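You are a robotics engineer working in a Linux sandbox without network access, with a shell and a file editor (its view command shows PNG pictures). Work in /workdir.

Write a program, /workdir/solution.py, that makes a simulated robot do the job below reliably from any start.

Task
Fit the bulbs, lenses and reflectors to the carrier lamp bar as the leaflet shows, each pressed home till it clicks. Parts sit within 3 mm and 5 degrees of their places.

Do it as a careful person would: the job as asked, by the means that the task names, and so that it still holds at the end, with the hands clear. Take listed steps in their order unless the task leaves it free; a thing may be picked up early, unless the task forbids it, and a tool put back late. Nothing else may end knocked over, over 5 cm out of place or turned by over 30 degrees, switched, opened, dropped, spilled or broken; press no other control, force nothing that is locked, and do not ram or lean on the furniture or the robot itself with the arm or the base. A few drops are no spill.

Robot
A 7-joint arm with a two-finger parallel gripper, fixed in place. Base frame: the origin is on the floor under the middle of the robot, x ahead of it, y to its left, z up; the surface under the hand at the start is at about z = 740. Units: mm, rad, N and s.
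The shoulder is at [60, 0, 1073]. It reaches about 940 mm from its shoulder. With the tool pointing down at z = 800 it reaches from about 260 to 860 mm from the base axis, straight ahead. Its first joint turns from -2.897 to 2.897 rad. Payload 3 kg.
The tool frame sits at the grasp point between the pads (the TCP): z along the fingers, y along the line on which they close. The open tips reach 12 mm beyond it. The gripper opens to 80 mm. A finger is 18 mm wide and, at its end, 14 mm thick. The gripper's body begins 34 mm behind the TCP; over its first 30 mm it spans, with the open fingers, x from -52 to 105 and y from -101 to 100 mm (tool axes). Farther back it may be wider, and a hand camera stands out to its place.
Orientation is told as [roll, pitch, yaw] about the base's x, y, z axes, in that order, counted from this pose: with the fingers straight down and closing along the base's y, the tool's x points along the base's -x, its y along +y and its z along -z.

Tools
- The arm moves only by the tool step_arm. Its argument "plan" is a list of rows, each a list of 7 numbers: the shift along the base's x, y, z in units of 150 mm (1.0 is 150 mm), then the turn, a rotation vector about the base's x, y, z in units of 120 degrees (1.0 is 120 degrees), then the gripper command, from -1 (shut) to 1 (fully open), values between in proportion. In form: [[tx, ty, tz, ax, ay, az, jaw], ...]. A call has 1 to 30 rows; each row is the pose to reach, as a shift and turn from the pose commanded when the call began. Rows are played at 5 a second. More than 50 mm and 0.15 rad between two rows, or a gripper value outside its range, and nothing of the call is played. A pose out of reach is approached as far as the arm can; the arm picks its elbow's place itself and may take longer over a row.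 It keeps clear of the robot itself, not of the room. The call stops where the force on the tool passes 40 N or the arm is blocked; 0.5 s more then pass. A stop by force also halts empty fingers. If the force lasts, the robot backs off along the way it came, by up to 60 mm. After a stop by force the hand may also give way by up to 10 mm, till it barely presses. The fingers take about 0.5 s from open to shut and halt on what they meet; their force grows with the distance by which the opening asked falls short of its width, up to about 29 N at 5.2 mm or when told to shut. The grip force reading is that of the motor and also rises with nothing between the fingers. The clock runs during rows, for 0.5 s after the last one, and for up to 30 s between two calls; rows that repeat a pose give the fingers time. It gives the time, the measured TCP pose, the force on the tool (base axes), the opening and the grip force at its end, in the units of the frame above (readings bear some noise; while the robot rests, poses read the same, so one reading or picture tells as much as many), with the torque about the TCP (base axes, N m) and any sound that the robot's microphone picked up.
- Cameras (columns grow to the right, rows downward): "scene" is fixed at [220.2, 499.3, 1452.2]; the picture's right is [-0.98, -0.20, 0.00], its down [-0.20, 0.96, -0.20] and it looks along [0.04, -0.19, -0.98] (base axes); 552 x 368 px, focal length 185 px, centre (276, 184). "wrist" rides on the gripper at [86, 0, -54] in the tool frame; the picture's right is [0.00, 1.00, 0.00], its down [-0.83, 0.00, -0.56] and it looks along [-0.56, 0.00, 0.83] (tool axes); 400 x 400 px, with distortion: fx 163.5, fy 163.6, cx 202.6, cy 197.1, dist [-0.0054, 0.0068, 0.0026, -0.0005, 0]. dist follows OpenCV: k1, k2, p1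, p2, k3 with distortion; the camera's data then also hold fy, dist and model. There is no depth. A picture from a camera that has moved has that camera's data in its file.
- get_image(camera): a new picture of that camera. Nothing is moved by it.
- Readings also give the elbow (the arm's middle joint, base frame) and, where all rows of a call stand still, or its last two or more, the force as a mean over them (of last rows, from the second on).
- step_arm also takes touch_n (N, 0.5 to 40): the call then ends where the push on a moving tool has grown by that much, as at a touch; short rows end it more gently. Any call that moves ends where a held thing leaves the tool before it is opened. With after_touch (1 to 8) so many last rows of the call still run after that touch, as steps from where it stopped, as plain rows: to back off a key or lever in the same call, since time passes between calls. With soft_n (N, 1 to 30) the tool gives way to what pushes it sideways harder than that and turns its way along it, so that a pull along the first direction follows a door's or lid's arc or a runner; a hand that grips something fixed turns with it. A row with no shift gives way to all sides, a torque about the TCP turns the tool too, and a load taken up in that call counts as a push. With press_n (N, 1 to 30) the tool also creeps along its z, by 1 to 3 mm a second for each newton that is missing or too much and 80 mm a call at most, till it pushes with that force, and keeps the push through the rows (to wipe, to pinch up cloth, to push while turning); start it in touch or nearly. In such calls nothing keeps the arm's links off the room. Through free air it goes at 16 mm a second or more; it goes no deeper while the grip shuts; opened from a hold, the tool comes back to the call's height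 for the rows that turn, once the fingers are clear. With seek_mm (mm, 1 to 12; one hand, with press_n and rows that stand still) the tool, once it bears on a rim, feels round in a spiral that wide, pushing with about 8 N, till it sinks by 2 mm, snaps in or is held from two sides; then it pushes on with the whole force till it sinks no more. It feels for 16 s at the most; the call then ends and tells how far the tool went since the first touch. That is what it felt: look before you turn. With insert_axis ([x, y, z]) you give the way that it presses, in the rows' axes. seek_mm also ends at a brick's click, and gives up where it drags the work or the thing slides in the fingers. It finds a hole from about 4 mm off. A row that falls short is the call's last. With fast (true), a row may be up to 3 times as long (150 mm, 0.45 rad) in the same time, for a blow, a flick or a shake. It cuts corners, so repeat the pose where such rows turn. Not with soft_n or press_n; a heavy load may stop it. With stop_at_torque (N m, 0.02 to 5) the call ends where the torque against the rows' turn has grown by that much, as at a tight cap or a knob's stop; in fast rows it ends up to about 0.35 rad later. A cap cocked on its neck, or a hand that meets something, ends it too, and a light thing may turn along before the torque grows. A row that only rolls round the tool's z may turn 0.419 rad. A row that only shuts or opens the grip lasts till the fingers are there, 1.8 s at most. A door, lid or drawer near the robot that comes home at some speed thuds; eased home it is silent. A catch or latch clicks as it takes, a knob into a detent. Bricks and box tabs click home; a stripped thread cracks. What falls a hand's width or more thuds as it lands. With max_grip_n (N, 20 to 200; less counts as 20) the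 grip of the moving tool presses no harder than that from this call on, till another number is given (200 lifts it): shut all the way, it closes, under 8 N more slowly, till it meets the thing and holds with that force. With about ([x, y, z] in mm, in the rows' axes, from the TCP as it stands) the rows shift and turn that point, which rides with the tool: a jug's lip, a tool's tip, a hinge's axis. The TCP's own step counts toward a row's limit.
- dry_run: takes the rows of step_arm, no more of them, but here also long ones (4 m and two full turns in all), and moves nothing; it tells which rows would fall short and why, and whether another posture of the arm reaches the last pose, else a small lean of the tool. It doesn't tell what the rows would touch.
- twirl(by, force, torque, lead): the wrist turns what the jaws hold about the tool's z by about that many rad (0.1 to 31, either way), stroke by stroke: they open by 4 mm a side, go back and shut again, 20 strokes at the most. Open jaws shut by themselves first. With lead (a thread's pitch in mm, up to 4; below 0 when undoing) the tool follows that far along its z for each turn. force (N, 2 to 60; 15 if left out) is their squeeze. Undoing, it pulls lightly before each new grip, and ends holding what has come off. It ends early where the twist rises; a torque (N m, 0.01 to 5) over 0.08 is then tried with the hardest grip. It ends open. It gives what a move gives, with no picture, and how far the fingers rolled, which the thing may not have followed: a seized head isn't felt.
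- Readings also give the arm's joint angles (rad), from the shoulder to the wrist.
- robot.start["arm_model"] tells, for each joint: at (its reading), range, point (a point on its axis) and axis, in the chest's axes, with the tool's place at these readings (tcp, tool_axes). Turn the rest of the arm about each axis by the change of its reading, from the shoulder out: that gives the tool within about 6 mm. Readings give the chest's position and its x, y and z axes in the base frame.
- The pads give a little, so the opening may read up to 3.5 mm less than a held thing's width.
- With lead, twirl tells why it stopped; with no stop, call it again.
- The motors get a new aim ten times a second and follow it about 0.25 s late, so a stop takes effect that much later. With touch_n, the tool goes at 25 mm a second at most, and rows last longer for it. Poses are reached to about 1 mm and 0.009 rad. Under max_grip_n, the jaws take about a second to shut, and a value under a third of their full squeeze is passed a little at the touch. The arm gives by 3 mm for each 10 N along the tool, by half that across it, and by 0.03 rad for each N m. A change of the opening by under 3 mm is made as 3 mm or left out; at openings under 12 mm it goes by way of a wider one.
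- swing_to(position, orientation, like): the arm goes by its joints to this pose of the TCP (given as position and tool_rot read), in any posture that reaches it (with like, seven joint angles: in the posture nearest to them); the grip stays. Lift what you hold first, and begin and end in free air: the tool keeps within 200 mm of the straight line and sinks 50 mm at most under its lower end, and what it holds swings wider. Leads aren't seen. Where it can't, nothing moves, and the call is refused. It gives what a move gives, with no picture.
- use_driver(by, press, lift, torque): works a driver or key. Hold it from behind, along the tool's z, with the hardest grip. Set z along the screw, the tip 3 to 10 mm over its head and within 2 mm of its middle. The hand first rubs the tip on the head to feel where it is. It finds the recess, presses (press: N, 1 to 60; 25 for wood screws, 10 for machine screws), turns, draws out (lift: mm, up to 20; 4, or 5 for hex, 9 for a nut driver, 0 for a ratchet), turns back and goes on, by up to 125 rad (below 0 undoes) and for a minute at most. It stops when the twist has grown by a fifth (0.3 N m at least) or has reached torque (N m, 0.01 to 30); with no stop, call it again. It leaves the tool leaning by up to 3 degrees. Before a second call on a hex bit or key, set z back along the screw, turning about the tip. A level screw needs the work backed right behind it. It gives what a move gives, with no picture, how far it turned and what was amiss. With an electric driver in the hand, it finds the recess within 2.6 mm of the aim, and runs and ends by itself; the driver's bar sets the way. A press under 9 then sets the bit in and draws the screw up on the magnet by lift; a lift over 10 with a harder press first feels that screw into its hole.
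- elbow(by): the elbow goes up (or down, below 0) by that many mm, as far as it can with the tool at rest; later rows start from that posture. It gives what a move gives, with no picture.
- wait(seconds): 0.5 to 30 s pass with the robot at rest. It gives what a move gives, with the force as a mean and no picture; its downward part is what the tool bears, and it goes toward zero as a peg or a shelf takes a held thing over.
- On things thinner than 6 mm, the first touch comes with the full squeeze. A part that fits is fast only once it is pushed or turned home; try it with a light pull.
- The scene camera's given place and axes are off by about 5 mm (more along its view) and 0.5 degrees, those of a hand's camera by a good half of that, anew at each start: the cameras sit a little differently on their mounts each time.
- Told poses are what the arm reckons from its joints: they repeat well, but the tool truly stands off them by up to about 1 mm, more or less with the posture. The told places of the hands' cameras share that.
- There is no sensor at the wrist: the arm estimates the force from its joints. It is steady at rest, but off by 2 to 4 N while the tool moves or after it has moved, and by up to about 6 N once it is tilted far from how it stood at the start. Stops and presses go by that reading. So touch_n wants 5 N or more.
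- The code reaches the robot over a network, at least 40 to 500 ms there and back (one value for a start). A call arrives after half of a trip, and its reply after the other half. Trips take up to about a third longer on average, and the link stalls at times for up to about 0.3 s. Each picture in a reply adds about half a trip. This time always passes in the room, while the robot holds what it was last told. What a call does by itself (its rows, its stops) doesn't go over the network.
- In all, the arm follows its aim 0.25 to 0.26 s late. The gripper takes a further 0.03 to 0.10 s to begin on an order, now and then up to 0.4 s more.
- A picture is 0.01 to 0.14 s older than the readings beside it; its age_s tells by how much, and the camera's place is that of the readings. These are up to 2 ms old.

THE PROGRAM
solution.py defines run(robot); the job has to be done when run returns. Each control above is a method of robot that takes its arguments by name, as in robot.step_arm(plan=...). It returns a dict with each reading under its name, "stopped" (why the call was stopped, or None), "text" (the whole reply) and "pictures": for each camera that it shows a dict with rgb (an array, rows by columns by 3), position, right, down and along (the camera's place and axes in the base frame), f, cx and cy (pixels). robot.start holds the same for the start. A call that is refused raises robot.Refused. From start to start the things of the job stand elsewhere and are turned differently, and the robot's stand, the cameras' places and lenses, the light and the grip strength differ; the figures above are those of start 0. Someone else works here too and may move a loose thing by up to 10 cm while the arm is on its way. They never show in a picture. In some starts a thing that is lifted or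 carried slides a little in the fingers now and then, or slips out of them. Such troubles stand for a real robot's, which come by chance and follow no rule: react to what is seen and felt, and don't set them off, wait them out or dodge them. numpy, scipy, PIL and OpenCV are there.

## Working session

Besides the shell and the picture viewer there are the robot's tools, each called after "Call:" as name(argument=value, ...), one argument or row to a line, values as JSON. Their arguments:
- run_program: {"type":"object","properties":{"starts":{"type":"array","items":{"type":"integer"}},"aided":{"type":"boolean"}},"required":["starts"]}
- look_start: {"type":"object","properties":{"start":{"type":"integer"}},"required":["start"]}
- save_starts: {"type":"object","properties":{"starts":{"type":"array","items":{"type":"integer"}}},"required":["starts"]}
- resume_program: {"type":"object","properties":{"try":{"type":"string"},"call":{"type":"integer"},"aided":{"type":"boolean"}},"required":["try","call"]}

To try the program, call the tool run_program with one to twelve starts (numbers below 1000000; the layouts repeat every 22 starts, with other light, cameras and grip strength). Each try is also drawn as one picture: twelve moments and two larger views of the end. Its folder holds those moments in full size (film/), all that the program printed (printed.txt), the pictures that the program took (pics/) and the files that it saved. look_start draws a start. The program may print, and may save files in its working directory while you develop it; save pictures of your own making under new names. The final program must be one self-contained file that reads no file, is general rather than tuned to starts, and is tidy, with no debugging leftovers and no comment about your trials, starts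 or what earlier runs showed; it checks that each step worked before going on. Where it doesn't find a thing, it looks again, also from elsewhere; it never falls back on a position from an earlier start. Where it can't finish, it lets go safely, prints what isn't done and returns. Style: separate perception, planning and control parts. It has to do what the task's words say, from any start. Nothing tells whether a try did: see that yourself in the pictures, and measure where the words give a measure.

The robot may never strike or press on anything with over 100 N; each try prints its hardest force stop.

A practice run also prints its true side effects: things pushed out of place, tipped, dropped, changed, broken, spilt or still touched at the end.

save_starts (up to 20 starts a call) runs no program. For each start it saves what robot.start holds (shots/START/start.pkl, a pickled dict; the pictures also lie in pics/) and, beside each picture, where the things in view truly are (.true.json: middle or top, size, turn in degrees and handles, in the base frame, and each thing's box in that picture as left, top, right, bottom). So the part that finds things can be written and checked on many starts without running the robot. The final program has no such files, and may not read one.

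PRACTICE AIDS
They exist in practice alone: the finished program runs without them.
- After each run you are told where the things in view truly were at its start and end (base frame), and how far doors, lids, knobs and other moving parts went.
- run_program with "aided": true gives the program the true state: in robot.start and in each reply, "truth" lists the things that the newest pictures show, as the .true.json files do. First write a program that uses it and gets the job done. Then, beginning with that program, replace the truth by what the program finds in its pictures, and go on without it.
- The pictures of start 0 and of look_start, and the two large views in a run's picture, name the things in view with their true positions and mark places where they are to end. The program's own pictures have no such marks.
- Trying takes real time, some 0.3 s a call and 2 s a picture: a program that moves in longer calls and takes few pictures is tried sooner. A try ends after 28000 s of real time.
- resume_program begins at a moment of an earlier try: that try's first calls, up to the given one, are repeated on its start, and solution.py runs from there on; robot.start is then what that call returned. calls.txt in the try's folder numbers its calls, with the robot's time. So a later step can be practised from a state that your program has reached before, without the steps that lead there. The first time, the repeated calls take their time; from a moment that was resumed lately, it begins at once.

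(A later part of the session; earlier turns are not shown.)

```bash
cd /workdir; cat > lay.py <<'E'
import json,pickle,numpy as np
S=np.sqrt(.5)
def things(i):
    t=json.load(open(f'shots/{i}/pics/000_scene.true.json'))['things']
    t2=json.load(open(f'shots/{i}/pics/000_wrist.true.json'))['things']
    for x in t2:
        if not any(y['name']==x['name'] and y['centre']==x['centre'] for y in t): t.append(x)
    return t
if __name__=='__main__':
  for i in range(24):
    t=things(i)
    b=[x for x in t if x['name'].startswith('carrier')][0]
    uv=lambda c:(round((c[0]-c[1])*S),round((c[0]+c[1])*S))
    print(i,'bar',uv(b['centre']),b['yaw'],'blocks',[uv(x['centre']) for x in t if 'block' in x['name']], 'other',[(x['name'],uv(x['centre']),x['size']) for x in t if not any(k in x['name'] for k in('bulb','lens','refl','carrier'))])
    print('     ',' '.join(f"{x['name'].split()[0][:2]}{x['name'].split()[1][:1]}{uv(x['centre'])}r{np.hypot(*x['centre'][:2]):.0f}" for x in t if 'block' not in x['name'] and 'carr' not in x['name']))
E
python3 lay.py
```

```text
0 bar (-150, 583) -45.0 blocks [(-50, 453)] other []
      lab(21, 671)r671 amb(-312, 672)r741 smb(-123, 662)r673 lab(-269, 373)r460 amb(89, 693)r699 ror(-557, 561)r791 rel(-540, 444)r699 aml(-471, 727)r866 ror(165, 442)r472 rel(311, 668)r736 aml(138, 831)r842
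1 bar (-69, 632) 136.0 blocks [(50, 453)] other []
      smb(-185, 396)r437 lab(-87, 368)r379 amb(-158, 532)r555 smb(95, 517)r526 lab(42, 537)r538 amb(218, 371)r430 ror(-429, 765)r877 rel(-292, 432)r521 aml(-414, 538)r679 ror(313, 556)r638 rel(390, 443)r590 aml(405, 687)r797
2 bar (-107, 647) -48.0 blocks [(50, 453), (-150, 453)] other []
      smb(-33, 390)r392 lab(-283, 511)r584 amb(-18, 511)r512 smb(-97, 375)r388 lab(305, 508)r593 amb(-90, 547)r554 ror(-253, 359)r439 rel(-450, 418)r614 aml(-484, 524)r714 ror(390, 390)r551 rel(213, 535)r576 aml(310, 619)r692
3 bar (53, 736) -44.0 blocks [(-50, 603), (149, 603)] other []
      smb(-210, 829)r856 lab(168, 535)r561 amb(-244, 660)r703 smb(151, 642)r660 lab(284, 646)r705 amb(389, 598)r714 ror(-330, 822)r885 rel(-199, 573)r607 aml(-346, 639)r727 ror(298, 549)r625 rel(313, 849)r904 aml(412, 739)r846
4 bar (159, 634) -45.0 blocks [(250, 503)] other []
      smb(-307, 529)r611 lab(-26, 561)r561 amb(390, 545)r670 lab(118, 425)r441 amb(160, 714)r732 ror(-100, 764)r771 rel(-115, 474)r487 aml(-214, 472)r518 ror(580, 628)r855 rel(536, 505)r736 aml(447, 471)r649
5 bar (142, 613) -46.0 blocks [(234, 448), (50, 503)] other []
      smb(124, 416)r434 lab(-7, 441)r441 amb(68, 750)r753 lab(153, 718)r734 amb(280, 464)r542 ror(-125, 740)r751 rel(-292, 523)r599 aml(-11, 730)r730 ror(465, 803)r928 rel(483, 476)r678 aml(528, 579)r784
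6 bar (-43, 723) -43.0 blocks [(-100, 602)] other []
      smb(-78, 538)r544 lab(65, 836)r838 amb(89, 532)r539 smb(-98, 808)r814 lab(315, 716)r782 amb(31, 553)r554 ror(-447, 682)r815 rel(-247, 602)r651 aml(-386, 557)r678 ror(284, 832)r879 rel(283, 557)r625 aml(437, 643)r778
7 bar (-50, 583) -45.0 blocks [(-150, 453)] other []
      smb(-76, 684)r689 lab(-37, 507)r508 amb(-174, 382)r420 smb(4, 515)r515 lab(-2, 680)r680 amb(56, 395)r399 ror(-441, 671)r803 rel(-407, 433)r594 aml(-556, 536)r772 ror(311, 658)r727 rel(191, 413)r455 aml(383, 569)r686
8 bar (98, 571) -44.0 blocks [(-50, 453), (150, 453)] other []
      smb(43, 650)r651 lab(144, 658)r674 amb(-37, 654)r655 smb(95, 385)r396 lab(259, 701)r748 amb(322, 738)r806 ror(-260, 688)r735 rel(-231, 426)r485 aml(-441, 675)r806 ror(399, 441)r595 rel(288, 407)r498 aml(480, 627)r790
9 bar (100, 633) -45.0 blocks [(200, 503), (0, 503)] other []
      smb(98, 559)r568 lab(82, 731)r736 amb(-30, 736)r737 smb(422, 701)r818 lab(183, 436)r473 amb(354, 716)r799 ror(-349, 566)r665 rel(-141, 504)r523 aml(-273, 772)r819 ror(216, 731)r762 rel(354, 506)r618 aml(552, 654)r856
10 bar (554, 412) -90.0 blocks [(391, 391), (532, 250)] other []
      smb(406, 677)r790 lab(424, 271)r503 amb(431, 424)r605 smb(628, 437)r765 lab(529, 560)r770 ror(322, 364)r486 rel(216, 532)r574 aml(281, 710)r764 ror(779, 132)r790 rel(478, 194)r516 aml(845, 411)r940
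11 bar (227, 614) -48.0 blocks [(100, 503), (300, 503)] other [('leaflet', (243, 910), [420.0, 193.0, 265.0])]Traceback (most recent call last):
  File "/workdir/lay.py", line 15, in <module>
    print('     ',' '.join(f"{x['name'].split()[0][:2]}{x['name'].split()[1][:1]}{uv(x['centre'])}r{np.hypot(*x['centre'][:2]):.0f}" for x in t if 'block' not in x['name'] and 'carr' not in x['name']))
                  ~~~~~~~~^^^^^^^^^^^^^^^^^^^^^^^^^^^^^^^^^^^^^^^^^^^^^^^^^^^^^^^^^^^^^^^^^^^^^^^^^^^^^^^^^^^^^^^^^^^^^^^^^^^^^^^^^^^^^^^^^^^^^^^^^^^^^^^^^^^^^^^^^^^^^^^^^^^^^^^^^^^^^^^^^^^^^^^^^^^^^^
  File "/workdir/lay.py", line 15, in <genexpr>
    print('     ',' '.join(f"{x['name'].split()[0][:2]}{x['name'].split()[1][:1]}{uv(x['centre'])}r{np.hypot(*x['centre'][:2]):.0f}" for x in t if 'block' not in x['name'] and 'carr' not in x['name']))
                                                        ~~~~~~~~~~~~~~~~~^^^
IndexError: list index out of range
```

```bash
cd /workdir; cat > lay.py <<'E'
import json,pickle,numpy as np
def things(i):
    t=json.load(open(f'shots/{i}/pics/000_scene.true.json'))['things']
    t2=json.load(open(f'shots/{i}/pics/000_wrist.true.json'))['things']
    for x in t2:
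        if not any(y['name']==x['name'] and y['centre']==x['centre'] for y in t): t.append(x)
    return t
if __name__=='__main__':
  for i in list(range(10,25))+[32]:
    t=things(i)
    b=[x for x in t if x['name'].startswith('carrier')][0]
    a=np.radians([x for x in t if 'block' in x['name']][0]['yaw']); U=np.array([np.cos(a),np.sin(a)]);V=np.array([-U[1],U[0]])
    if V@b['centre'][:2]<0:U,V=-U,-V
    uv=lambda c:(round(U@c[:2]),round(V@c[:2]))
    print(i,'tab',round(np.degrees(a)),'bar',uv(b['centre']),b['yaw'],'blocks',[uv(x['centre']) for x in t if 'block' in x['name']], 'other',[(x['name'],uv(x['centre']),x['size'],x['yaw']) for x in t if not any(k in x['name'] for k in('bulb','lens','refl','carrier'))])
    print('     ',' '.join(f"{x['name'].split()[0][:2]}{x['name'].split()[1][:1]}{uv(x['centre'])}r{np.hypot(*x['centre'][:2]):.0f}" for x in t if 'block' not in x['name'] and 'carr' not in x['name'] and ' ' in x['name']))
  for i in range(40):
    for x in things(i):
        if x['tilt'] not in (0,89,91) or x['name']=='leaflet': print(i,x)
E
python3 lay.py
```

```text
10 tab -90 bar (100, 683) -90.0 blocks [(0, 553), (200, 553)] other []
      smb(-192, 766)r790 lab(108, 491)r503 amb(5, 605)r605 smb(135, 753)r765 lab(-22, 770)r770 ror(-30, 485)r486 rel(-224, 529)r574 aml(-303, 701)r764 ror(457, 644)r790 rel(201, 475)r516 aml(307, 888)r940
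11 tab -45 bar (227, 614) -48.0 blocks [(100, 503), (300, 503)] other [('leaflet', (243, 910), [420.0, 193.0, 265.0], -53.0)]
      smb(-231, 580)r624 lab(368, 434)r569 amb(250, 723)r765 smb(134, 740)r752 lab(153, 426)r453 amb(239, 430)r492 ror(-177, 738)r759 rel(-92, 477)r485 aml(-112, 637)r647 ror(607, 707)r932 rel(623, 525)r815 aml(414, 730)r839
12 tab -45 bar (100, 683) -45.0 blocks [(199, 553)] other []
      smb(-164, 778)r795 lab(387, 484)r620 amb(-38, 793)r794 smb(180, 475)r508 lab(239, 878)r910 amb(91, 485)r493 ror(-180, 463)r497 rel(-206, 571)r608 aml(-332, 680)r756 ror(462, 554)r721 rel(513, 763)r919 aml(358, 580)r681
13 tab -45 bar (-1, 633) -45.0 blocks [(-100, 503), (100, 503)] other []
      smb(-129, 559)r574 lab(122, 426)r443 amb(-78, 431)r438 smb(325, 430)r539 lab(241, 535)r587 amb(70, 421)r427 ror(-256, 484)r547 rel(-436, 645)r778 aml(-288, 805)r855 ror(206, 726)r755 rel(429, 849)r951 aml(402, 732)r835
14 tab -45 bar (49, 683) -45.0 blocks [(-49, 553)] other []
      smb(-216, 564)r604 lab(-19, 609)r609 amb(187, 600)r629 lab(-4, 791)r791 amb(354, 512)r622 ror(-251, 800)r838 rel(-125, 477)r493 aml(-303, 645)r712 ror(333, 589)r677 rel(488, 689)r844 aml(320, 866)r924
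15 tab -45 bar (0, 634) -45.0 blocks [(-100, 503)] other []
      smb(6, 505)r505 lab(-98, 441)r451 amb(-226, 465)r516 smb(325, 675)r749 lab(302, 425)r521 amb(182, 547)r577 ror(-460, 504)r683 rel(-314, 484)r577 aml(-371, 704)r796 ror(290, 503)r581 rel(94, 418)r428 aml(462, 680)r822
16 tab -45 bar (91, 651) -45.0 blocks [(0, 503)] other []
      smb(315, 445)r546 lab(-45, 559)r561 amb(-294, 687)r748 smb(44, 727)r728 lab(16, 448)r448 amb(107, 569)r579 ror(-321, 793)r856 rel(-156, 532)r555 aml(-264, 571)r629 ror(470, 443)r645 rel(504, 576)r766 aml(501, 709)r869
17 tab -45 bar (77, 630) 136.0 blocks [(0, 503), (200, 503)] other [('leaflet', (229, 882), [420.0, 193.0, 265.0], -56.0)]
      smb(-112, 862)r869 lab(98, 534)r543 smb(176, 435)r469 lab(-18, 419)r420 amb(92, 433)r442 ror(-229, 860)r890 rel(-302, 554)r631 aml(-84, 432)r440 ror(362, 494)r612 rel(460, 468)r656 aml(465, 644)r794
18 tab -45 bar (118, 650) 132.0 blocks [(0, 503), (200, 503)] other []
      smb(87, 421)r430 lab(293, 539)r613 amb(182, 441)r477 lab(353, 482)r597 amb(282, 424)r509 ror(-226, 619)r659 rel(-206, 480)r522 aml(-322, 625)r703 ror(576, 593)r826 rel(554, 719)r908 aml(433, 506)r666
19 tab -45 bar (61, 672) -46.0 blocks [(-50, 554), (150, 553)] other []
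      smb(-292, 682)r742 lab(-206, 482)r525 amb(-325, 626)r706 smb(132, 495)r512 lab(54, 549)r551 amb(-107, 482)r494 ror(-398, 783)r878 rel(-325, 501)r597 aml(-412, 600)r728 ror(402, 766)r865 rel(435, 603)r744 aml(313, 564)r645
20 tab -45 bar (-70, 600) -45.0 blocks [(50, 453), (-150, 453)] other []
      smb(-76, 691)r695 lab(19, 515)r516 amb(59, 380)r385 lab(208, 386)r438 amb(285, 740)r793 ror(-528, 569)r777 rel(-336, 449)r561 aml(-457, 438)r633 ror(246, 478)r538 rel(303, 400)r502 aml(392, 518)r649
21 tab -45 bar (-47, 636) -44.0 blocks [(100, 503), (-100, 503)] other []
      smb(192, 556)r589 lab(210, 733)r763 amb(195, 484)r522 smb(-116, 714)r724 lab(92, 559)r566 amb(-169, 548)r573 ror(-453, 648)r790 rel(-296, 527)r604 aml(-228, 426)r483 ror(368, 448)r580 rel(314, 544)r629 aml(357, 678)r766
22 tab -45 bar (-150, 583) -45.0 blocks [(-250, 453), (-50, 453)] other []
      smb(-157, 508)r531 lab(21, 671)r671 amb(-312, 672)r741 smb(-123, 662)r673 lab(-269, 373)r460 amb(88, 692)r698 ror(-557, 561)r791 rel(-540, 444)r699 aml(-471, 727)r866 ror(165, 442)r472 rel(311, 668)r736 aml(138, 831)r842
23 tab -45 bar (-69, 632) 136.0 blocks [(-150, 453), (50, 453)] other []
      smb(-185, 396)r437 lab(-88, 368)r378 amb(-159, 532)r556 smb(95, 517)r526 lab(42, 537)r538 amb(217, 371)r430 ror(-429, 764)r877 rel(-292, 432)r521 aml(-414, 538)r679 ror(313, 556)r638 rel(389, 444)r590 aml(405, 687)r797
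24 tab -45 bar (-107, 647) -48.0 blocks [(50, 453), (-150, 453)] other [('leaflet', (-30, 861), [420.0, 193.0, 265.0], -52.0)]
      smb(-33, 390)r392 lab(-283, 511)r584 amb(-18, 511)r512 smb(-97, 375)r388 lab(305, 508)r593 amb(-90, 547)r554 ror(-253, 359)r439 rel(-450, 418)r614 aml(-484, 524)r714 ror(390, 390)r551 rel(213, 535)r576 aml(310, 619)r692
32 tab -90 bar (100, 683) -90.0 blocks [(0, 553), (200, 553)] other []
      smb(-192, 766)r790 lab(108, 491)r503 amb(5, 605)r605 smb(135, 753)r765 lab(-22, 770)r770 amb(300, 801)r855 ror(-30, 485)r486 rel(-224, 529)r574 aml(-303, 701)r764 ror(457, 644)r790 rel(201, 475)r516 aml(307, 888)r940
11 {'name': 'leaflet', 'centre': [815.0, 472.0, 873.0], 'size': [420.0, 193.0, 265.0], 'yaw': -53.0, 'tilt': 0, 'foot_top_z': [740.0, 1005.0], 'box': [226, 146, 317, 228]}
17 {'name': 'leaflet', 'centre': [786.0, 462.0, 873.0], 'size': [420.0, 193.0, 265.0], 'yaw': -56.0, 'tilt': 0, 'foot_top_z': [740.0, 1005.0], 'box': [453, 133, 552, 275]}
24 {'name': 'leaflet', 'centre': [587.0, 630.0, 873.0], 'size': [420.0, 193.0, 265.0], 'yaw': -52.0, 'tilt': 0, 'foot_top_z': [740.0, 1005.0], 'box': [68, 179, 274, 368]}
30 {'name': 'leaflet', 'centre': [604.0, 584.0, 873.0], 'size': [420.0, 193.0, 265.0], 'yaw': -50.0, 'tilt': 0, 'foot_top_z': [740.0, 1005.0], 'box': [320, 118, 423, 214]}
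```

```bash
cd /workdir; mkdir -p dev; cat > dev/base.py <<'E'
import numpy as np, cv2, time, pickle
from scipy.spatial.transform import Rotation as Rot
R0=np.diag([-1.,1.,-1.])
def rot_of(rpy): return Rot.from_euler('xyz',rpy).as_matrix()@R0
def rpy_of(R): return Rot.from_matrix(R@R0).as_euler('xyz')
def rz(a): return Rot.from_rotvec([0,0,a]).as_matrix()
def ry(a): return Rot.from_rotvec([0,a,0]).as_matrix()
def rx(a): return Rot.from_rotvec([a,0,0]).as_matrix()
def tool(yaw,pitch=0.): return rz(yaw)@ry(pitch)@R0
CAM=np.array([86.,0,-54])
LOG=[]
class Arm:
    def __init__(s,robot):
        s.r=robot; s.take(robot.start); s.sync(); s.jaw=s.last['gripper_width']/40-1; s.n=0
    def take(s,d):
        s.last=d; s.mp=np.array(d['position'],float); s.mR=rot_of(d['tool_rot']); return d
    def sync(s): s.p=s.mp.copy(); s.R=s.mR.copy()
    def move(s,p=None,R=None,width=None,step=40,turn=.13,hold=0,**kw):
        p=s.p if p is None else np.array(p,float); R=s.R if R is None else R
        if width is not None: s.jaw=width/40-1
        while True:
            dp=p-s.p; w=Rot.from_matrix(R@s.R.T).as_rotvec()
            n=max(1,int(np.ceil(max(np.linalg.norm(dp)/step,np.linalg.norm(w)/turn))))
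            m=min(n,30-hold)
            rows=[[*(dp*k/n/150),*(w*k/n/np.radians(120)),s.jaw] for k in range(1,m+1)]
            if m==n: rows+=[rows[-1]]*hold
            t=time.time()
            d=s.take(s.r.step_arm(plan=[[float(x) for x in r] for r in rows],**kw))
            if d['stopped']: s.sync(); break
            s.p=s.p+dp*m/n; s.R=Rot.from_rotvec(w*m/n).as_matrix()@s.R
            if m==n: break
        return d
    def show(s,tag=''):
        d=s.last; print(tag,'t',d['time_s'],'p',d['position'],'err',np.round(s.mp-s.p,1),'rerr',np.round(Rot.from_matrix(s.mR@s.R.T).as_rotvec(),3),'F',d['wrist_force'],'M',d['moment'],'w',d['gripper_width'],d['grasp_force'],'q',d['joint angles'],'stop',d['stopped'],[ (k,v) for k,v in d.items() if 'sound' in k or 'hear' in k])
    def pic(s,tag,cam='wrist'):
        d=s.r.get_image(camera=cam); c=dict(d['pictures'][cam]); c['tag']=tag; c['p']=s.mp; c['R']=s.mR; c['truth']=d.get('truth'); c['width']=s.last['gripper_width']
        pickle.dump(c,open(f'p_{s.n:03d}_{tag}.pkl','wb')); cv2.imwrite(f'p_{s.n:03d}_{tag}.png',c['rgb'][...,::-1]); s.n+=1
        return c
E
cat > dev/e1.py <<'E'
def run(robot):
    a=Arm(robot)
    c=np.array([587,630,740.]); y=np.radians(-52)
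    U=np.array([np.cos(y),np.sin(y),0]);V=np.array([-U[1],U[0],0]);Z=np.array([0,0,1.])
    bottom=c-96*V; up=(134*V+265*Z)/297; n=np.cross(U,up)
    R=tool(y+np.pi/2,-0.45)
    t=time.time()
    d=a.move(a.p+[0,0,60]); print(time.time()-t); print(d.keys(),d['text'],d['pictures'].keys())
    def look(u,h,dist,tag):
        cp=bottom+u*U+h*up+n*dist
        a.move(cp-R@CAM,R); a.show(tag); t=time.time(); a.pic(tag); print(time.time()-t)
    look(0,170,260,'all')
    for u,h in [(-150,215),(-50,215),(50,215),(150,215),(150,110),(50,110),(-50,110),(-150,110)]:
        look(u,h,150,'leaf')
    a.move([400,450,1000],tool(np.radians(42)))
    b=np.array([382,533,740.]); y=np.radians(-48); U=np.array([np.cos(y),np.sin(y),0]);V=np.array([-U[1],U[0],0])
    for u in (-230,-130,0,130,230):
        R=tool(y+np.pi/2,0.35)
        cp=b+u*U+Z*140-V*20
        a.move(cp-R@CAM,R); a.show(); a.pic('bar')
    for q in [(323,450),(161,561),(253,299),(75,433),(529,228),(657,218),(214,426)]:
        R=tool(np.arctan2(q[1],q[0]),0.0)
        p=np.array([*q,810.])
        a.move([*a.p[:2],900]);a.move([*q,900],R); a.move(p); a.show(); a.pic('part')
    a.move([*a.p[:2],950])
E
cat dev/base.py dev/e1.py > solution.py
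```

```text
(no output)
```

Call:
run_program(
  starts=[24],
  aided=true,
)

```text
start 24: the program ran to its end; ended at 85 s after 59 calls; force stops 0; side effects: none; picture: runs/004_start24/film.png
truly, at the start (base frame, mm): carrier lamp bar middle [382.0, 533.0, 759.0], turned -48.0 degrees; small bulb middle [253.0, 299.0, 747.0], turned -25.0 degrees; large bulb middle [161.0, 561.0, 749.0], turned 150.0 degrees; amber bulb middle [349.0, 374.0, 749.0], turned -125.0 degrees; small bulb middle [197.0, 334.0, 747.0], turned -31.0 degrees; large bulb middle [575.0, 144.0, 749.0], turned -8.0 degrees; amber bulb middle [323.0, 450.0, 749.0], turned 45.0 degrees; round reflector middle [75.0, 433.0, 746.0], turned 4.0 degrees; red lens middle [-23.0, 614.0, 765.0], turned 56.0 degrees; amber lens middle [28.0, 713.0, 765.0], turned 69.0 degrees; round reflector middle [551.0, 0.0, 746.0], turned -24.0 degrees; red lens middle [529.0, 228.0, 765.0], turned 128.0 degrees; amber lens middle [657.0, 218.0, 765.0], turned -132.0 degrees; bulb block middle [356.0, 285.0, 747.0], turned -45.0 degrees; bulb block middle [214.0, 426.0, 747.0], turned -45.0 degrees; leaflet middle [587.0, 630.0, 873.0], turned -52.0 degrees
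truly, at the end (base frame, mm): carrier lamp bar middle [382.0, 533.0, 759.0], turned -48.0 degrees; small bulb middle [253.0, 299.0, 747.0], turned -25.0 degrees; large bulb middle [161.0, 561.0, 749.0], turned 150.0 degrees; amber bulb middle [349.0, 374.0, 749.0], turned -125.0 degrees; small bulb middle [197.0, 334.0, 747.0], turned -31.0 degrees; large bulb middle [575.0, 144.0, 749.0], turned -8.0 degrees; amber bulb middle [323.0, 450.0, 749.0], turned 45.0 degrees; round reflector middle [75.0, 433.0, 746.0], turned 4.0 degrees; red lens middle [-23.0, 614.0, 765.0], turned 56.0 degrees; amber lens middle [28.0, 713.0, 765.0], turned 69.0 degrees; round reflector middle [551.0, 0.0, 746.0], turned -24.0 degrees; red lens middle [529.0, 228.0, 765.0], turned 128.0 degrees; amber lens middle [657.0, 218.0, 765.0], turned -132.0 degrees; bulb block middle [214.0, 426.0, 747.0], turned -45.0 degrees; bulb block middle [356.0, 285.0, 747.0], turned -45.0 degrees; leaflet middle [587.0, 630.0, 873.0], turned -52.0 degrees
 [1.096, 0.801, -0.005, 1.463, -0.384, 0.497, 0.738] stop None []
0.6624581813812256
 t 28.5 p [267.5, 715.0, 812.4] err [  8.  -17.2  12.6] rerr [ 0.011 -0.017  0.001] F [2.1, -1.9, -1.5] M [0.09, 0.13, 0.01] w 79.9 0.1 q [1.18, 1.367, 0.225, 0.485, -0.059, 1.585, 0.534] stop None []
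 t 31.5 p [334.5, 641.2, 811.2] err [  8.1 -16.7  11.4] rerr [ 0.013 -0.018  0.001] F [0.5, -0.3, 0.1] M [-0.09, 0.22, 0.16] w 79.9 0.0 q [0.993, 1.004, 0.218, 1.168, -0.059, 1.29, 0.433] stop None []
 t 33.8 p [421.2, 544.8, 811.2] err [  7.8 -16.5  11.4] rerr [ 0.012 -0.016  0.001] F [1.5, -0.2, 0.7] M [0.12, 0.15, 0.04] w 79.9 0.2 q [0.822, 0.848, 0.187, 1.442, -0.07, 1.182, 0.272] stop None []
 t 36.0 p [508.1, 448.5, 811.2] err [  7.7 -16.2  11.4] rerr [ 0.013 -0.015  0.002] F [0.0, -1.6, -0.2] M [-0.09, 0.03, 0.1] w 79.9 0.0 q [0.668, 0.789, 0.14, 1.543, -0.091, 1.147, 0.101] stop None []
 t 38.0 p [575.1, 373.8, 811.0] err [  7.8 -16.6  11.2] rerr [ 0.013 -0.015  0.002] F [0.7, -0.4, -0.8] M [-0.06, 0.18, 0.16] w 79.9 0.1 q [0.557, 0.794, 0.099, 1.529, -0.11, 1.152, -0.035] stop None []
 t 44.7 p [331.4, 433.7, 821.4] err [  8.4 -16.3  11.4] rerr [ 0.017 -0.009 -0.002] F [0.4, -1.2, -0.1] M [0.13, -0.01, 0.04] w 79.9 0.2 q [0.742, 0.361, 0.244, 2.361, -0.211, 0.417, 0.216] stop None []
 t 50.9 p [169.8, 543.5, 821.2] err [  8.8 -17.5  11.2] rerr [ 0.02  -0.008  0.002] F [0.1, -0.1, 0.0] M [0.02, 0.11, 0.04] w 79.9 0.1 q [0.998, 0.464, 0.351, 2.204, -0.333, 0.501, 0.312] stop None []
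 t 57.6 p [261.1, 282.5, 821.7] err [  8.1 -16.5  11.7] rerr [ 0.015 -0.01   0.   ] F [0.8, -1.3, 0.5] M [0.03, 0.26, 0.14] w 79.9 0.0 q [0.63, 0.04, 0.305, 2.894, -0.065, 0.192, 0.129] stop None []
 t 63.4 p [83.2, 416.1, 821.5] err [  8.2 -16.9  11.5] rerr [ 0.017 -0.001  0.001] F [1.4, -0.6, 1.0] M [-0.03, 0.29, 0.11] w 79.9 0.0 q [0.941, 0.201, 0.504, 2.667, -0.335, 0.297, 0.358] stop None []
 t 70.5 p [537.6, 211.4, 821.6] err [  8.6 -16.6  11.6] rerr [ 0.007 -0.021  0.001] F [2.0, -1.2, -0.1] M [0.12, 0.24, -0.02] w 79.9 0.0 q [0.346, 0.368, 0.065, 2.33, -0.063, 0.421, 0.054] stop None []
 t 75.9 p [665.7, 201.1, 821.9] err [  8.7 -16.9  11.9] rerr [ 0.004 -0.019 -0.002] F [1.9, -1.7, -0.1] M [0.05, 0.16, -0.04] w 79.9 0.1 q [0.311, 0.613, 0.01, 1.883, -0.012, 0.627, 0.01] stop None []
 t 83.1 p [221.8, 409.3, 821.2] err [  7.8 -16.7  11.2] rerr [ 0.019 -0.009 -0.   ] F [1.4, -0.7, 1.1] M [-0.02, 0.22, 0.16] w 79.9 0.0 q [0.756, 0.236, 0.386, 2.597, -0.284, 0.316, 0.297] stop None []
```

```bash
cd /workdir; ls runs/004_start24 runs/004_start24/pics| head -60; head -c 3500 runs/004_start24/printed.txt; cat > mont.py <<'E'
import sys,cv2,numpy as np
def mont(fs,out,cols=3,sc=1.,crop=None):
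    ims=[cv2.imread(f) if isinstance(f,str) else f for f in fs]
    if crop: ims=[i[crop[1]:crop[3],crop[0]:crop[2]] for i in ims]
    ims=[cv2.resize(i,None,fx=sc,fy=sc,interpolation=cv2.INTER_CUBIC) for i in ims]
    h=max(i.shape[0] for i in ims);w=max(i.shape[1] for i in ims)
    ims=[cv2.copyMakeBorder(i,0,h-i.shape[0]+2,0,w-i.shape[1]+2,cv2.BORDER_CONSTANT) for i in ims]
    while len(ims)%cols: ims.append(ims[0]*0)
    cv2.imwrite(out,np.vstack([np.hstack(ims[j:j+cols]) for j in range(0,len(ims),cols)]))
if __name__=='__main__':
    mont(sys.argv[4:],sys.argv[1],int(sys.argv[2]),float(sys.argv[3]))
E
python3 -c "
from mont import *
import glob
f=sorted(glob.glob('runs/004_start24/p_*.png'))
mont([cv2.imread(x)[330::-1,::-1] for x in f[:9]],'v/a.png',3,1.4)
mont([cv2.imread(x)[330::-1,::-1] for x in f[9:]],'v/b.png',4,1.1)
"
```

```text
runs/004_start24:
calls.txt
film
film.png
p_000_all.pkl
p_000_all.png
p_001_leaf.pkl
p_001_leaf.png
p_002_leaf.pkl
p_002_leaf.png
p_003_leaf.pkl
p_003_leaf.png
p_004_leaf.pkl
p_004_leaf.png
p_005_leaf.pkl
p_005_leaf.png
p_006_leaf.pkl
p_006_leaf.png
p_007_leaf.pkl
p_007_leaf.png
p_008_leaf.pkl
p_008_leaf.png
p_009_bar.pkl
p_009_bar.png
p_010_bar.pkl
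p_010_bar.png
p_011_bar.pkl
p_011_bar.png
p_012_bar.pkl
p_012_bar.png
p_013_bar.pkl
p_013_bar.png
p_014_part.pkl
p_014_part.png
p_015_part.pkl
p_015_part.png
p_016_part.pkl
p_016_part.png
p_017_part.pkl
p_017_part.png
p_018_part.pkl
p_018_part.png
p_019_part.pkl
p_019_part.png
p_020_part.pkl
p_020_part.png
pics
printed.txt
solution.py

runs/004_start24/pics:
000_scene.json
000_scene.png
000_wrist.json
000_wrist.png
003_wrist.json
003_wrist.png
006_wrist.json
006_wrist.png
008_wrist.json
0.5802948474884033
dict_keys(['stopped', 'text', 'time_s', 'position', 'tool_rot', 'wrist_force', 'moment', 'gripper_width', 'grasp_force', 'joint angles', 'elbow', "joints allow a turn about the tool's z of", 'chest position', 'chest axes', 'truth', 'pictures']) time_s: 1.1
position: [385.7, 269.5, 1049.9]
tool_rot: [-0.002, 0.0, 0.002]
wrist_force: [0.0, -1.8, -0.4]
moment: [0.35, 0.13, 0.1]
gripper_width: 79.9
grasp_force: 0.1
joint angles: [0.679, -0.353, 0.012, 2.503, 0.003, 0.991, 0.686]
elbow: [35.0, -18.9, 1397.9]
joints allow a turn about the tool's z of: [1.745, -5.061]
chest position: [-0.1, -0.1, 1072.9]
chest axes: [[1.0, 0.0, 0.0], [0.0, 1.0, 0.0], [0.0, 0.0, 1.0]] dict_keys([])
all t 3.6 p [467.4, 537.8, 997.9] err [-1.1  0.4  0.1] rerr [ 0.001 -0.002 -0.   ] F [0.5, 0.2, -0.4] M [0.07, 0.01, -0.17] w 79.9 0.0 q [0.791, 0.302, 0.134, 2.014, -0.374, 0.412, 0.559] stop None []
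0.6330165863037109
leaf t 6.1 p [469.3, 728.1, 987.5] err [-0.2 -0.5 -0.8] rerr [ 0.002 -0.001 -0.001] F [1.2, -1.5, -0.2] M [0.18, 0.1, 0.1] w 79.9 0.1 q [0.997, 0.834, 0.133, 1.164, -0.394, 0.761, 0.637] stop None []
0.7053532600402832
leaf t 8.2 p [530.0, 650.0, 988.5] err [-1.1  0.2  0.2] rerr [0.007 0.    0.002] F [0.4, -0.3, -1.2] M [0.13, 0.09, 0.04] w 79.9 0.0 q [0.84, 0.691, 0.15, 1.419, -0.363, 0.623, 0.524] stop None []
0.6561212539672852
leaf t 10.9 p [592.3, 571.4, 988.1] err [-0.3  0.4 -0.2] rerr [ 0.005 -0.001  0.   ] F [0.1, -0.2, -1.8] M [0.13, -0.19, 0.14] w 79.9 0.1 q [0.679, 0.618, 0.176, 1.553, -0.311, 0.546, 0.368] stop None []
0.674124002456665
leaf t 13.1 p [653.7, 492.5, 987.9] err [-0.5  0.3 -0.4] rerr [ 0.005 -0.001  0.   ] F [0.0, -0.5, -1.0] M [0.17, 0.07, 0.0] w 79.9 0.2 q [0.504, 0.59, 0.218, 1.611, -0.239, 0.506, 0.18] stop None []
0.6036677360534668
leaf t 15.8 p [617.4, 463.0, 894.1] err [ 0.5  0.  -0.5] rerr [ 0.005 -0.001  0.   ] F [1.0, -0.9, -0.3] M [0.08, 0.25, -0.07] w 79.9 0.1 q [0.534, 0.613, 0.152, 1.841, -0.302, 0.25, 0.251] stop None []
0.6600141525268555
leaf t 17.9 p [555.9, 541.2, 894.6] err [ 0.6 -0.6 -0. ] rerr [ 0.002 -0.003 -0.001] F [2.1, -1.1, -0.5] M [0.08, 0.22, 0.08] w 79.9 0.0 q [0.757, 0.63, 0.063, 1.791, -0.349, 0.288, 0.452] stop None []
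0.7621476650238037
leaf t 19.9 p [494.7, 619.8, 894.1] err [ 1.  -0.8 -0.5] rerr [ 0.002 -0.003 -0.001] F [2.1, -0.9, -1.6] M [-0.13, 0.21, 0.25] w 79.9 0.0 q [0.946, 0.691, 0.01, 1.67, -0.379, 0.368, 0.618] stop None []
0.6878726482391357
leaf t 21.9 p [432.4, 699.7, 894.4] err [ 0.2  0.3 -0.2] rerr [ 0.    -0.    -0.003] F [0.0, -1.1, -0.7] M [0.24, -0.13, 0.11] w 79.9 0.0 q [1.096, 0.801, -0.005, 1.463, -0.384, 0.497, 0.738] stop None []
0.6624581813812256
 t 28.5 p [267.5, 715.0, 812.4] err [  8.  -17.2  12.6] rerr [ 0.011 -0.017  0.001] F [2.1, -1.9, -1.5] M [0.09, 0.13, 0.01] w 79.9 0.1 q [1.18, 1.367, 0.225, 0.485, -0.059, 1.585, 0.534] stop None []
 t 31.5 p [334.5, 641.2, 811.2] err [  8.1 -16.7  11.4] rerr [ 0.013 -0.018  0.001] F [0.5, -0.3, 0.1] M [-0.09, 0.22, 0.16] w 79.9 0.0 q [0.993, 1.004, 0.218, 1.168, -0.059, 1.29, 0.433] stop None []
 t 33.8 p [421.2, 544.8, 811.2] err [  7.8 -16.5  11.4] rerr [ 0.012 -0.016  0.001] F [1.5, -0.2, 0.7] M [0.12, 0.15, 0.04] w 79.9 0.2 q [0.822, 0.848, 0.187, 1.442, -0.07, 1.182, 0.272] stop None []
 t 36.0 p [508.1, 448.5, 811.2] err [  7.7 -16.2  11.4] rerr [ 0.013 -0.015  0.002] F [0.0, -1.6, -0.2] M [-0.09, 0.03, 0.1] w 79.9 0.0 q [0.668, 0.789, 0.14, 1.543, -0.091, 1.147, 0.101] stop None []
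 t 38.0 p [
```

View /workdir/v/a.png

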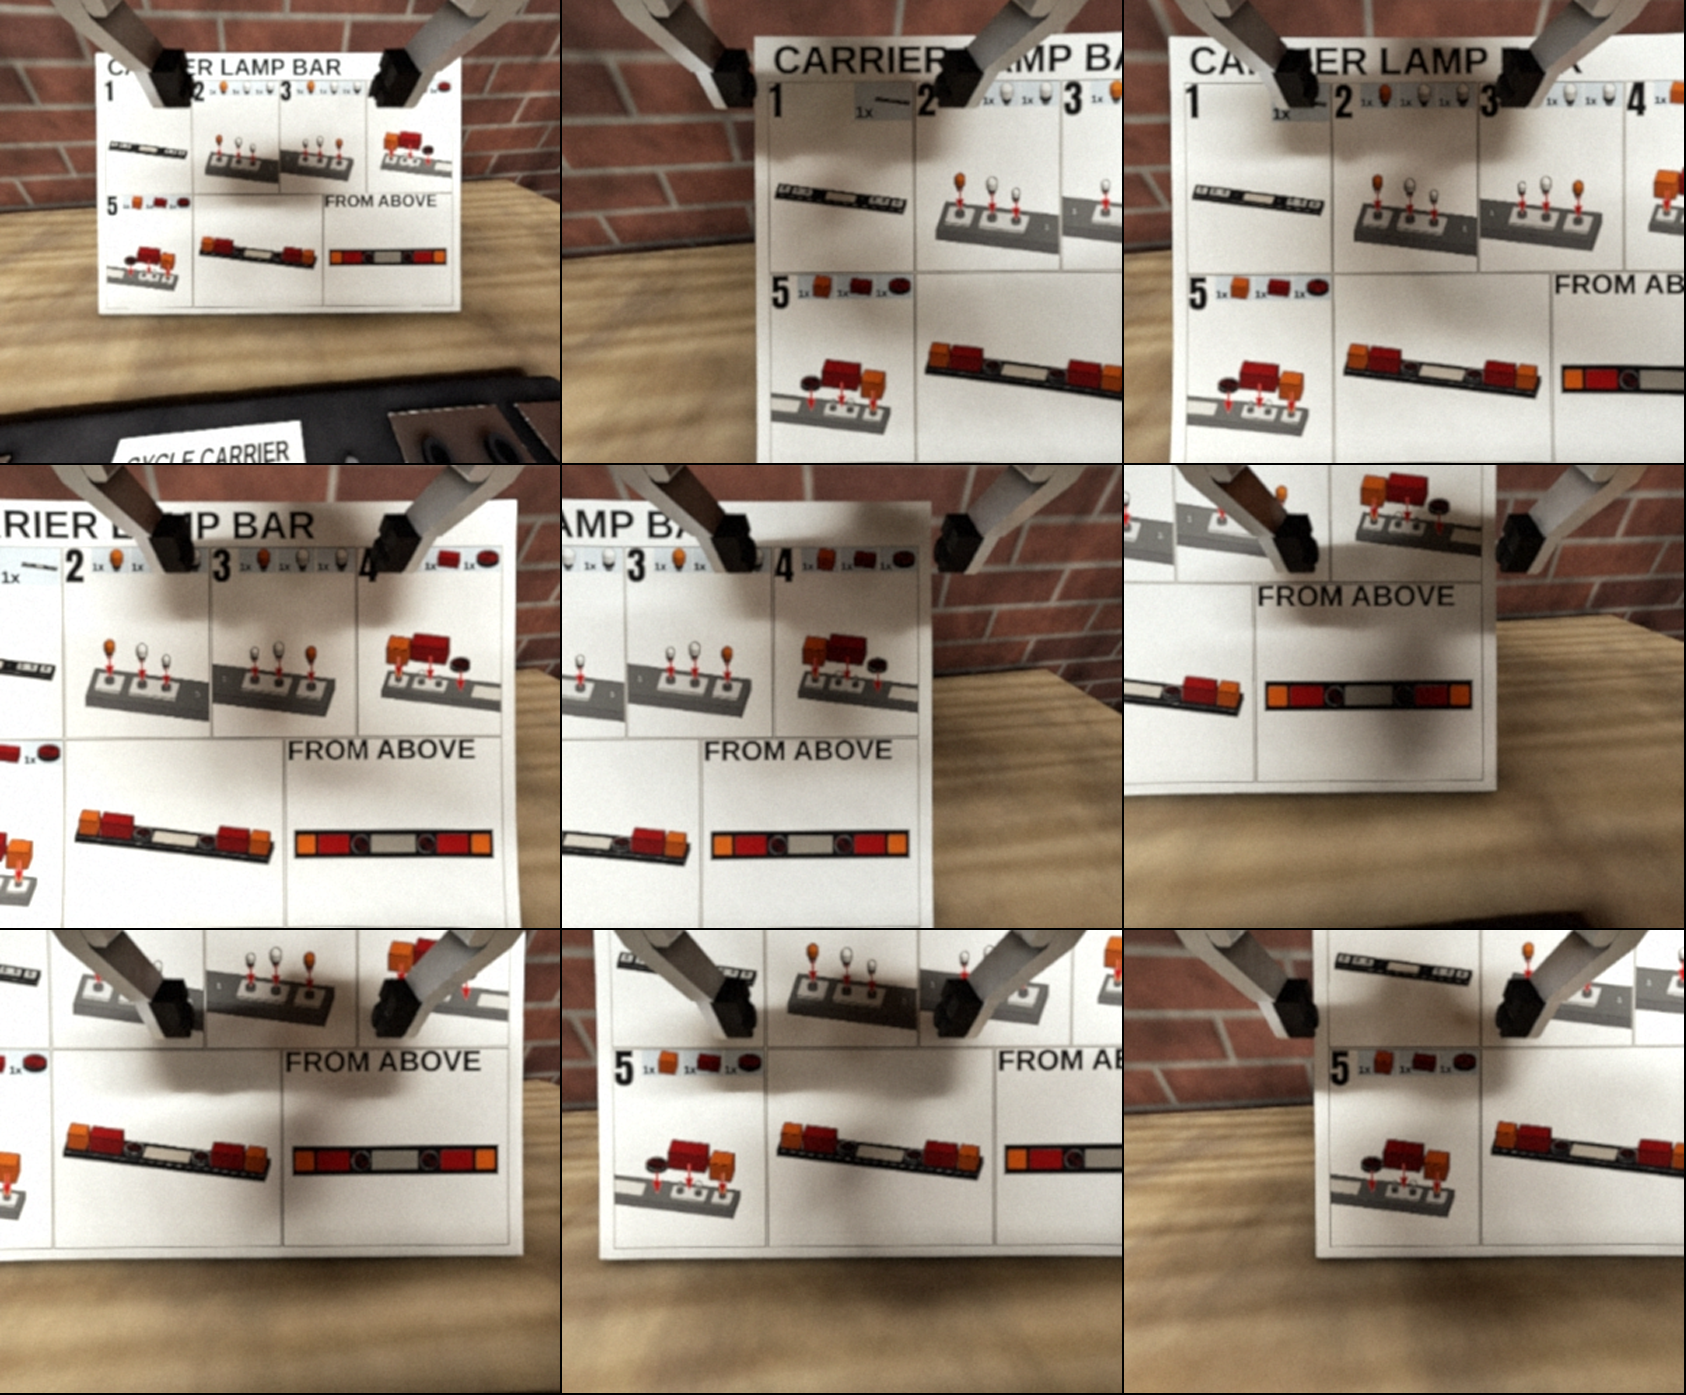

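View /workdir/v/b.png

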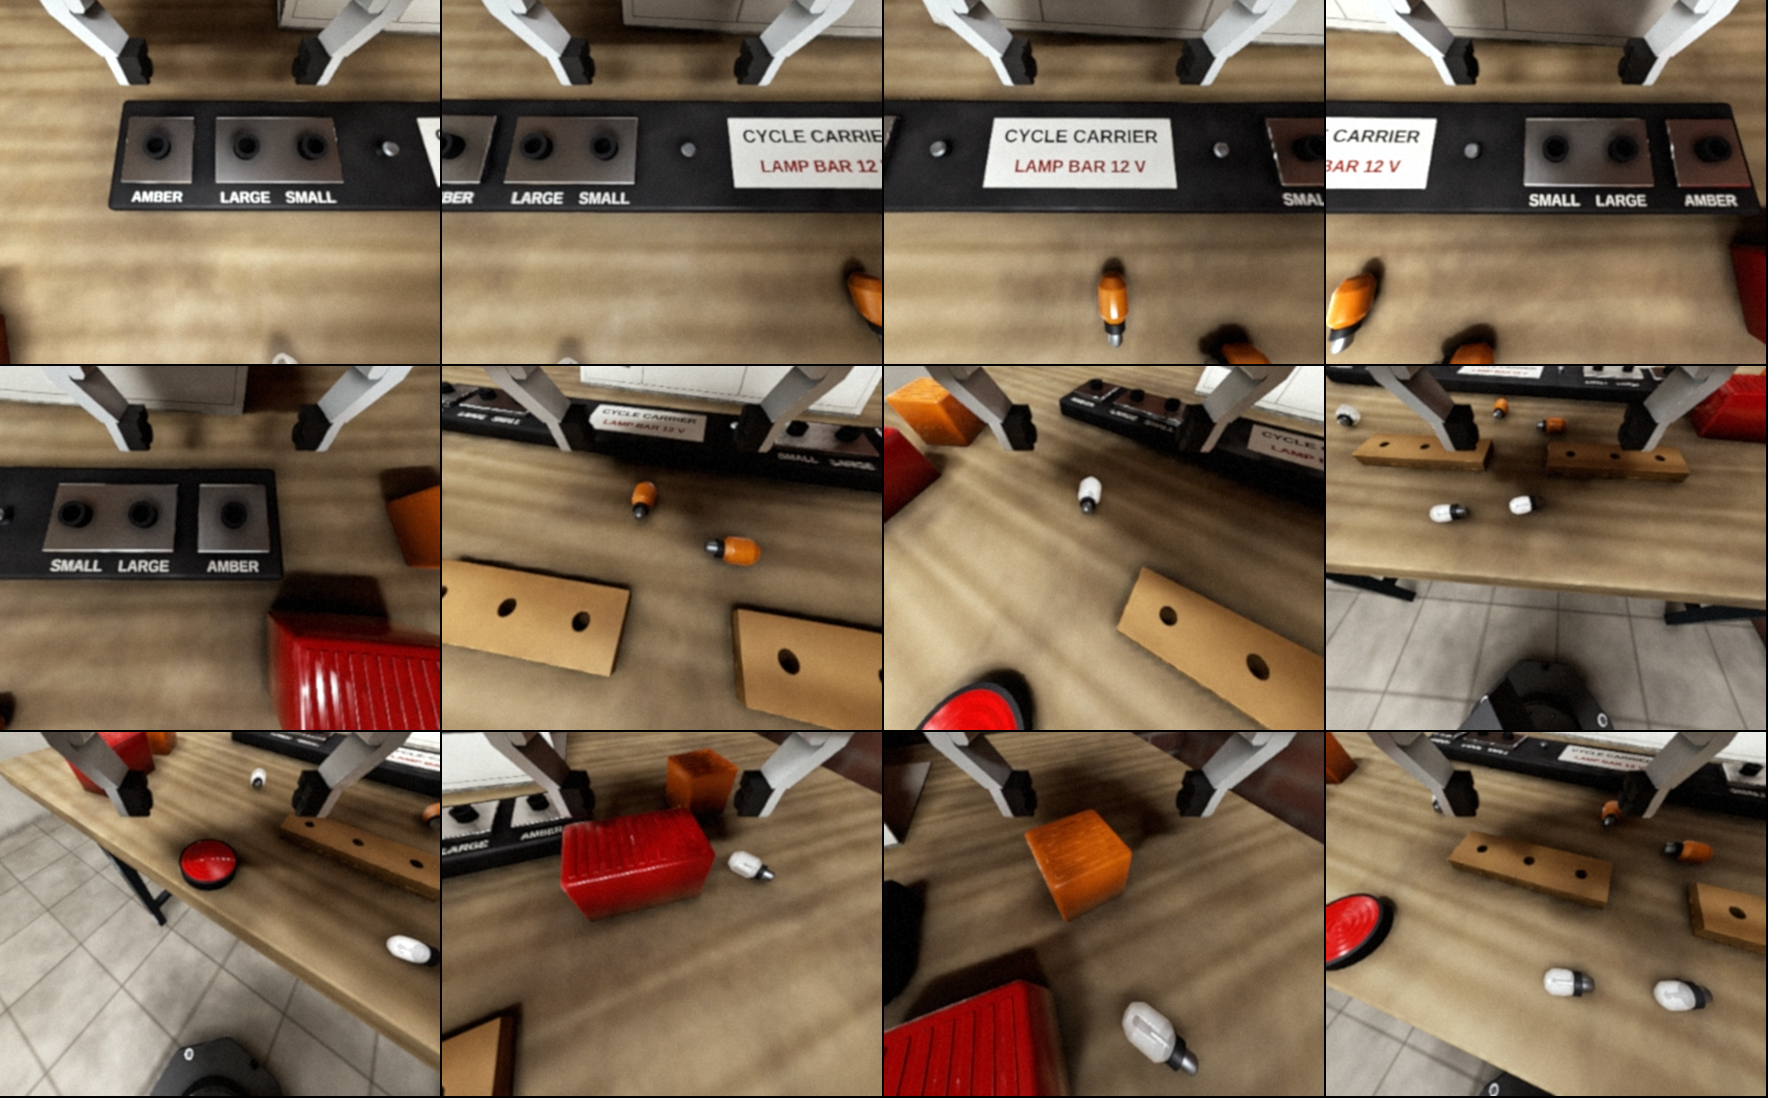

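```bash
cd /workdir; sed -n 1,200p runs/004_start24/calls.txt | cut -c1-220 | sed -n 18,30p; ls runs/004_start24/film; python3 -c "
import pickle
for i in (0,1,2,10,22,24):
    d=pickle.load(open(f'shots/{i}/start.pkl','rb'))
    c=d['pictures']['wrist'];print({k:v for k,v in c.items() if k!='rgb'})
"
cat > dev/e2.py <<'E'
def run(robot):
    a=Arm(robot)
    sc=robot.start['pictures']['scene']; print({k:v for k,v in sc.items() if k!='rgb'})
    C=sc['position']; A=sc['along']
    p=np.array([300,470,1000.])
    a.move(p,tool(0.8))
    for yaw in (-0.8,-0.3,0.5,1.1,2.0,2.6):
        for z in (1130,):
            a.move([290,480,z],tool(yaw)); a.show(); a.pic('hand','scene')
    for yaw in (2.0,0.4,-0.8):
      for pit in (-0.9,0.9):
        d=a.move([290,480,1080],tool(yaw,pit)); a.show(); print(d['text'][:300]); a.pic('hand','scene'); a.sync()
    a.move([400,400,1000],tool(0.8))
    for w in (80,60,40,20,10,0):
        a.move(width=w,hold=3); a.show(); a.pic('fing')
    print(robot.dry_run(plan=[[0,0,0,0,0,0,1],[3,3,0,0,0,0,1]]))
    print(robot.dry_run(plan=[[0,0,-1,0,0,0,1],[0,0,-1,-0.4,0.4,0,1]]))
    print(robot.dry_run(plan=[[0,0,-1,0,0,0,1],[0,0,-1,0,0,1.4,1]]))
    d=a.move([700,100,1000]);d=a.move([1100,100,1000]); print(d['text'])
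E
cat dev/base.py dev/e2.py > solution.py
```

```text
18 21.9 s step_arm
19 22.2 s get_image
20 24.7 s step_arm
21 28.5 s step_arm
22 28.9 s get_image
23 31.5 s step_arm
24 31.8 s get_image
25 33.8 s step_arm
26 34.2 s get_image
27 36.0 s step_arm
28 36.4 s get_image
29 38.0 s step_arm
30 38.4 s get_image
00_0s.png
01_6s.png
02_18s.png
03_25s.png
04_31s.png
05_38s.png
06_49s.png
07_56s.png
08_62s.png
09_69s.png
10_81s.png
11_85s.png
{'position': array([ 386.6,  200.1, 1124.6]), 'right': array([7.e-04, 1.e+00, 7.e-04]), 'down': array([ 0.8269, -0.0009,  0.5623]), 'along': array([ 5.623e-01,  1.000e-04, -8.269e-01]), 'f': 163.5, 'cx': 202.6, 'cy': 197.1, 'fy': 163.6, 'dist': array([-0.0054,  0.0068,  0.0026, -0.0005,  0.    ]), 'model': 'radial', 'age_s': 0.022}
{'position': array([ 360.7,  101.1, 1116.7]), 'right': array([-1.2e-03,  1.0e+00,  8.0e-04]), 'down': array([8.264e-01, 6.000e-04, 5.632e-01]), 'along': array([ 0.5632,  0.0013, -0.8264]), 'f': 163.5, 'cx': 202.6, 'cy': 197.1, 'fy': 163.6, 'dist': array([-0.0054,  0.0068,  0.0026, -0.0005,  0.    ]), 'model': 'radial', 'age_s': 0.032}
{'position': array([ 186.6,  314.6, 1051.2]), 'right': array([0.0022, 1.    , 0.0015]), 'down': array([ 0.8258, -0.0026,  0.5639]), 'along': array([ 0.5639, -0.    , -0.8258]), 'f': 163.5, 'cx': 202.6, 'cy': 197.1, 'fy': 163.6, 'dist': array([-0.0054,  0.0068,  0.0026, -0.0005,  0.    ]), 'model': 'radial', 'age_s': 0.021}
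{'position': array([ 330.6,  -16.1, 1125. ]), 'right': array([ 7.0e-04,  1.0e+00, -2.6e-03]), 'down': array([0.826 , 0.0009, 0.5637]), 'along': array([ 0.5637, -0.0026, -0.826 ]), 'f': 163.5, 'cx': 202.6, 'cy': 197.1, 'fy': 163.6, 'dist': array([-0.0054,  0.0068,  0.0026, -0.0005,  0.    ]), 'model': 'radial', 'age_s': 0.085}
{'position': array([  16.5,  439.7, 1074.1]), 'right': array([5.3e-03, 1.0e+00, 6.0e-04]), 'down': array([ 0.8276, -0.0048,  0.5613]), 'along': array([ 0.5613, -0.0025, -0.8276]), 'f': 163.5, 'cx': 202.6, 'cy': 197.1, 'fy': 163.6, 'dist': array([-0.0054,  0.0068,  0.0026, -0.0005,  0.    ]), 'model': 'radial', 'age_s': 0.117}
{'position': array([ 301.1,  270.2, 1042.5]), 'right': array([-1.5e-03,  1.0e+00, -4.0e-04]), 'down': array([0.8279, 0.0014, 0.5609]), 'along': array([ 5.609e-01,  5.000e-04, -8.279e-01]), 'f': 163.5, 'cx': 202.6, 'cy': 197.1, 'fy': 163.6, 'dist': array([-0.0054,  0.0068,  0.0026, -0.0005,  0.    ]), 'model': 'radial', 'age_s': 0.015}
```

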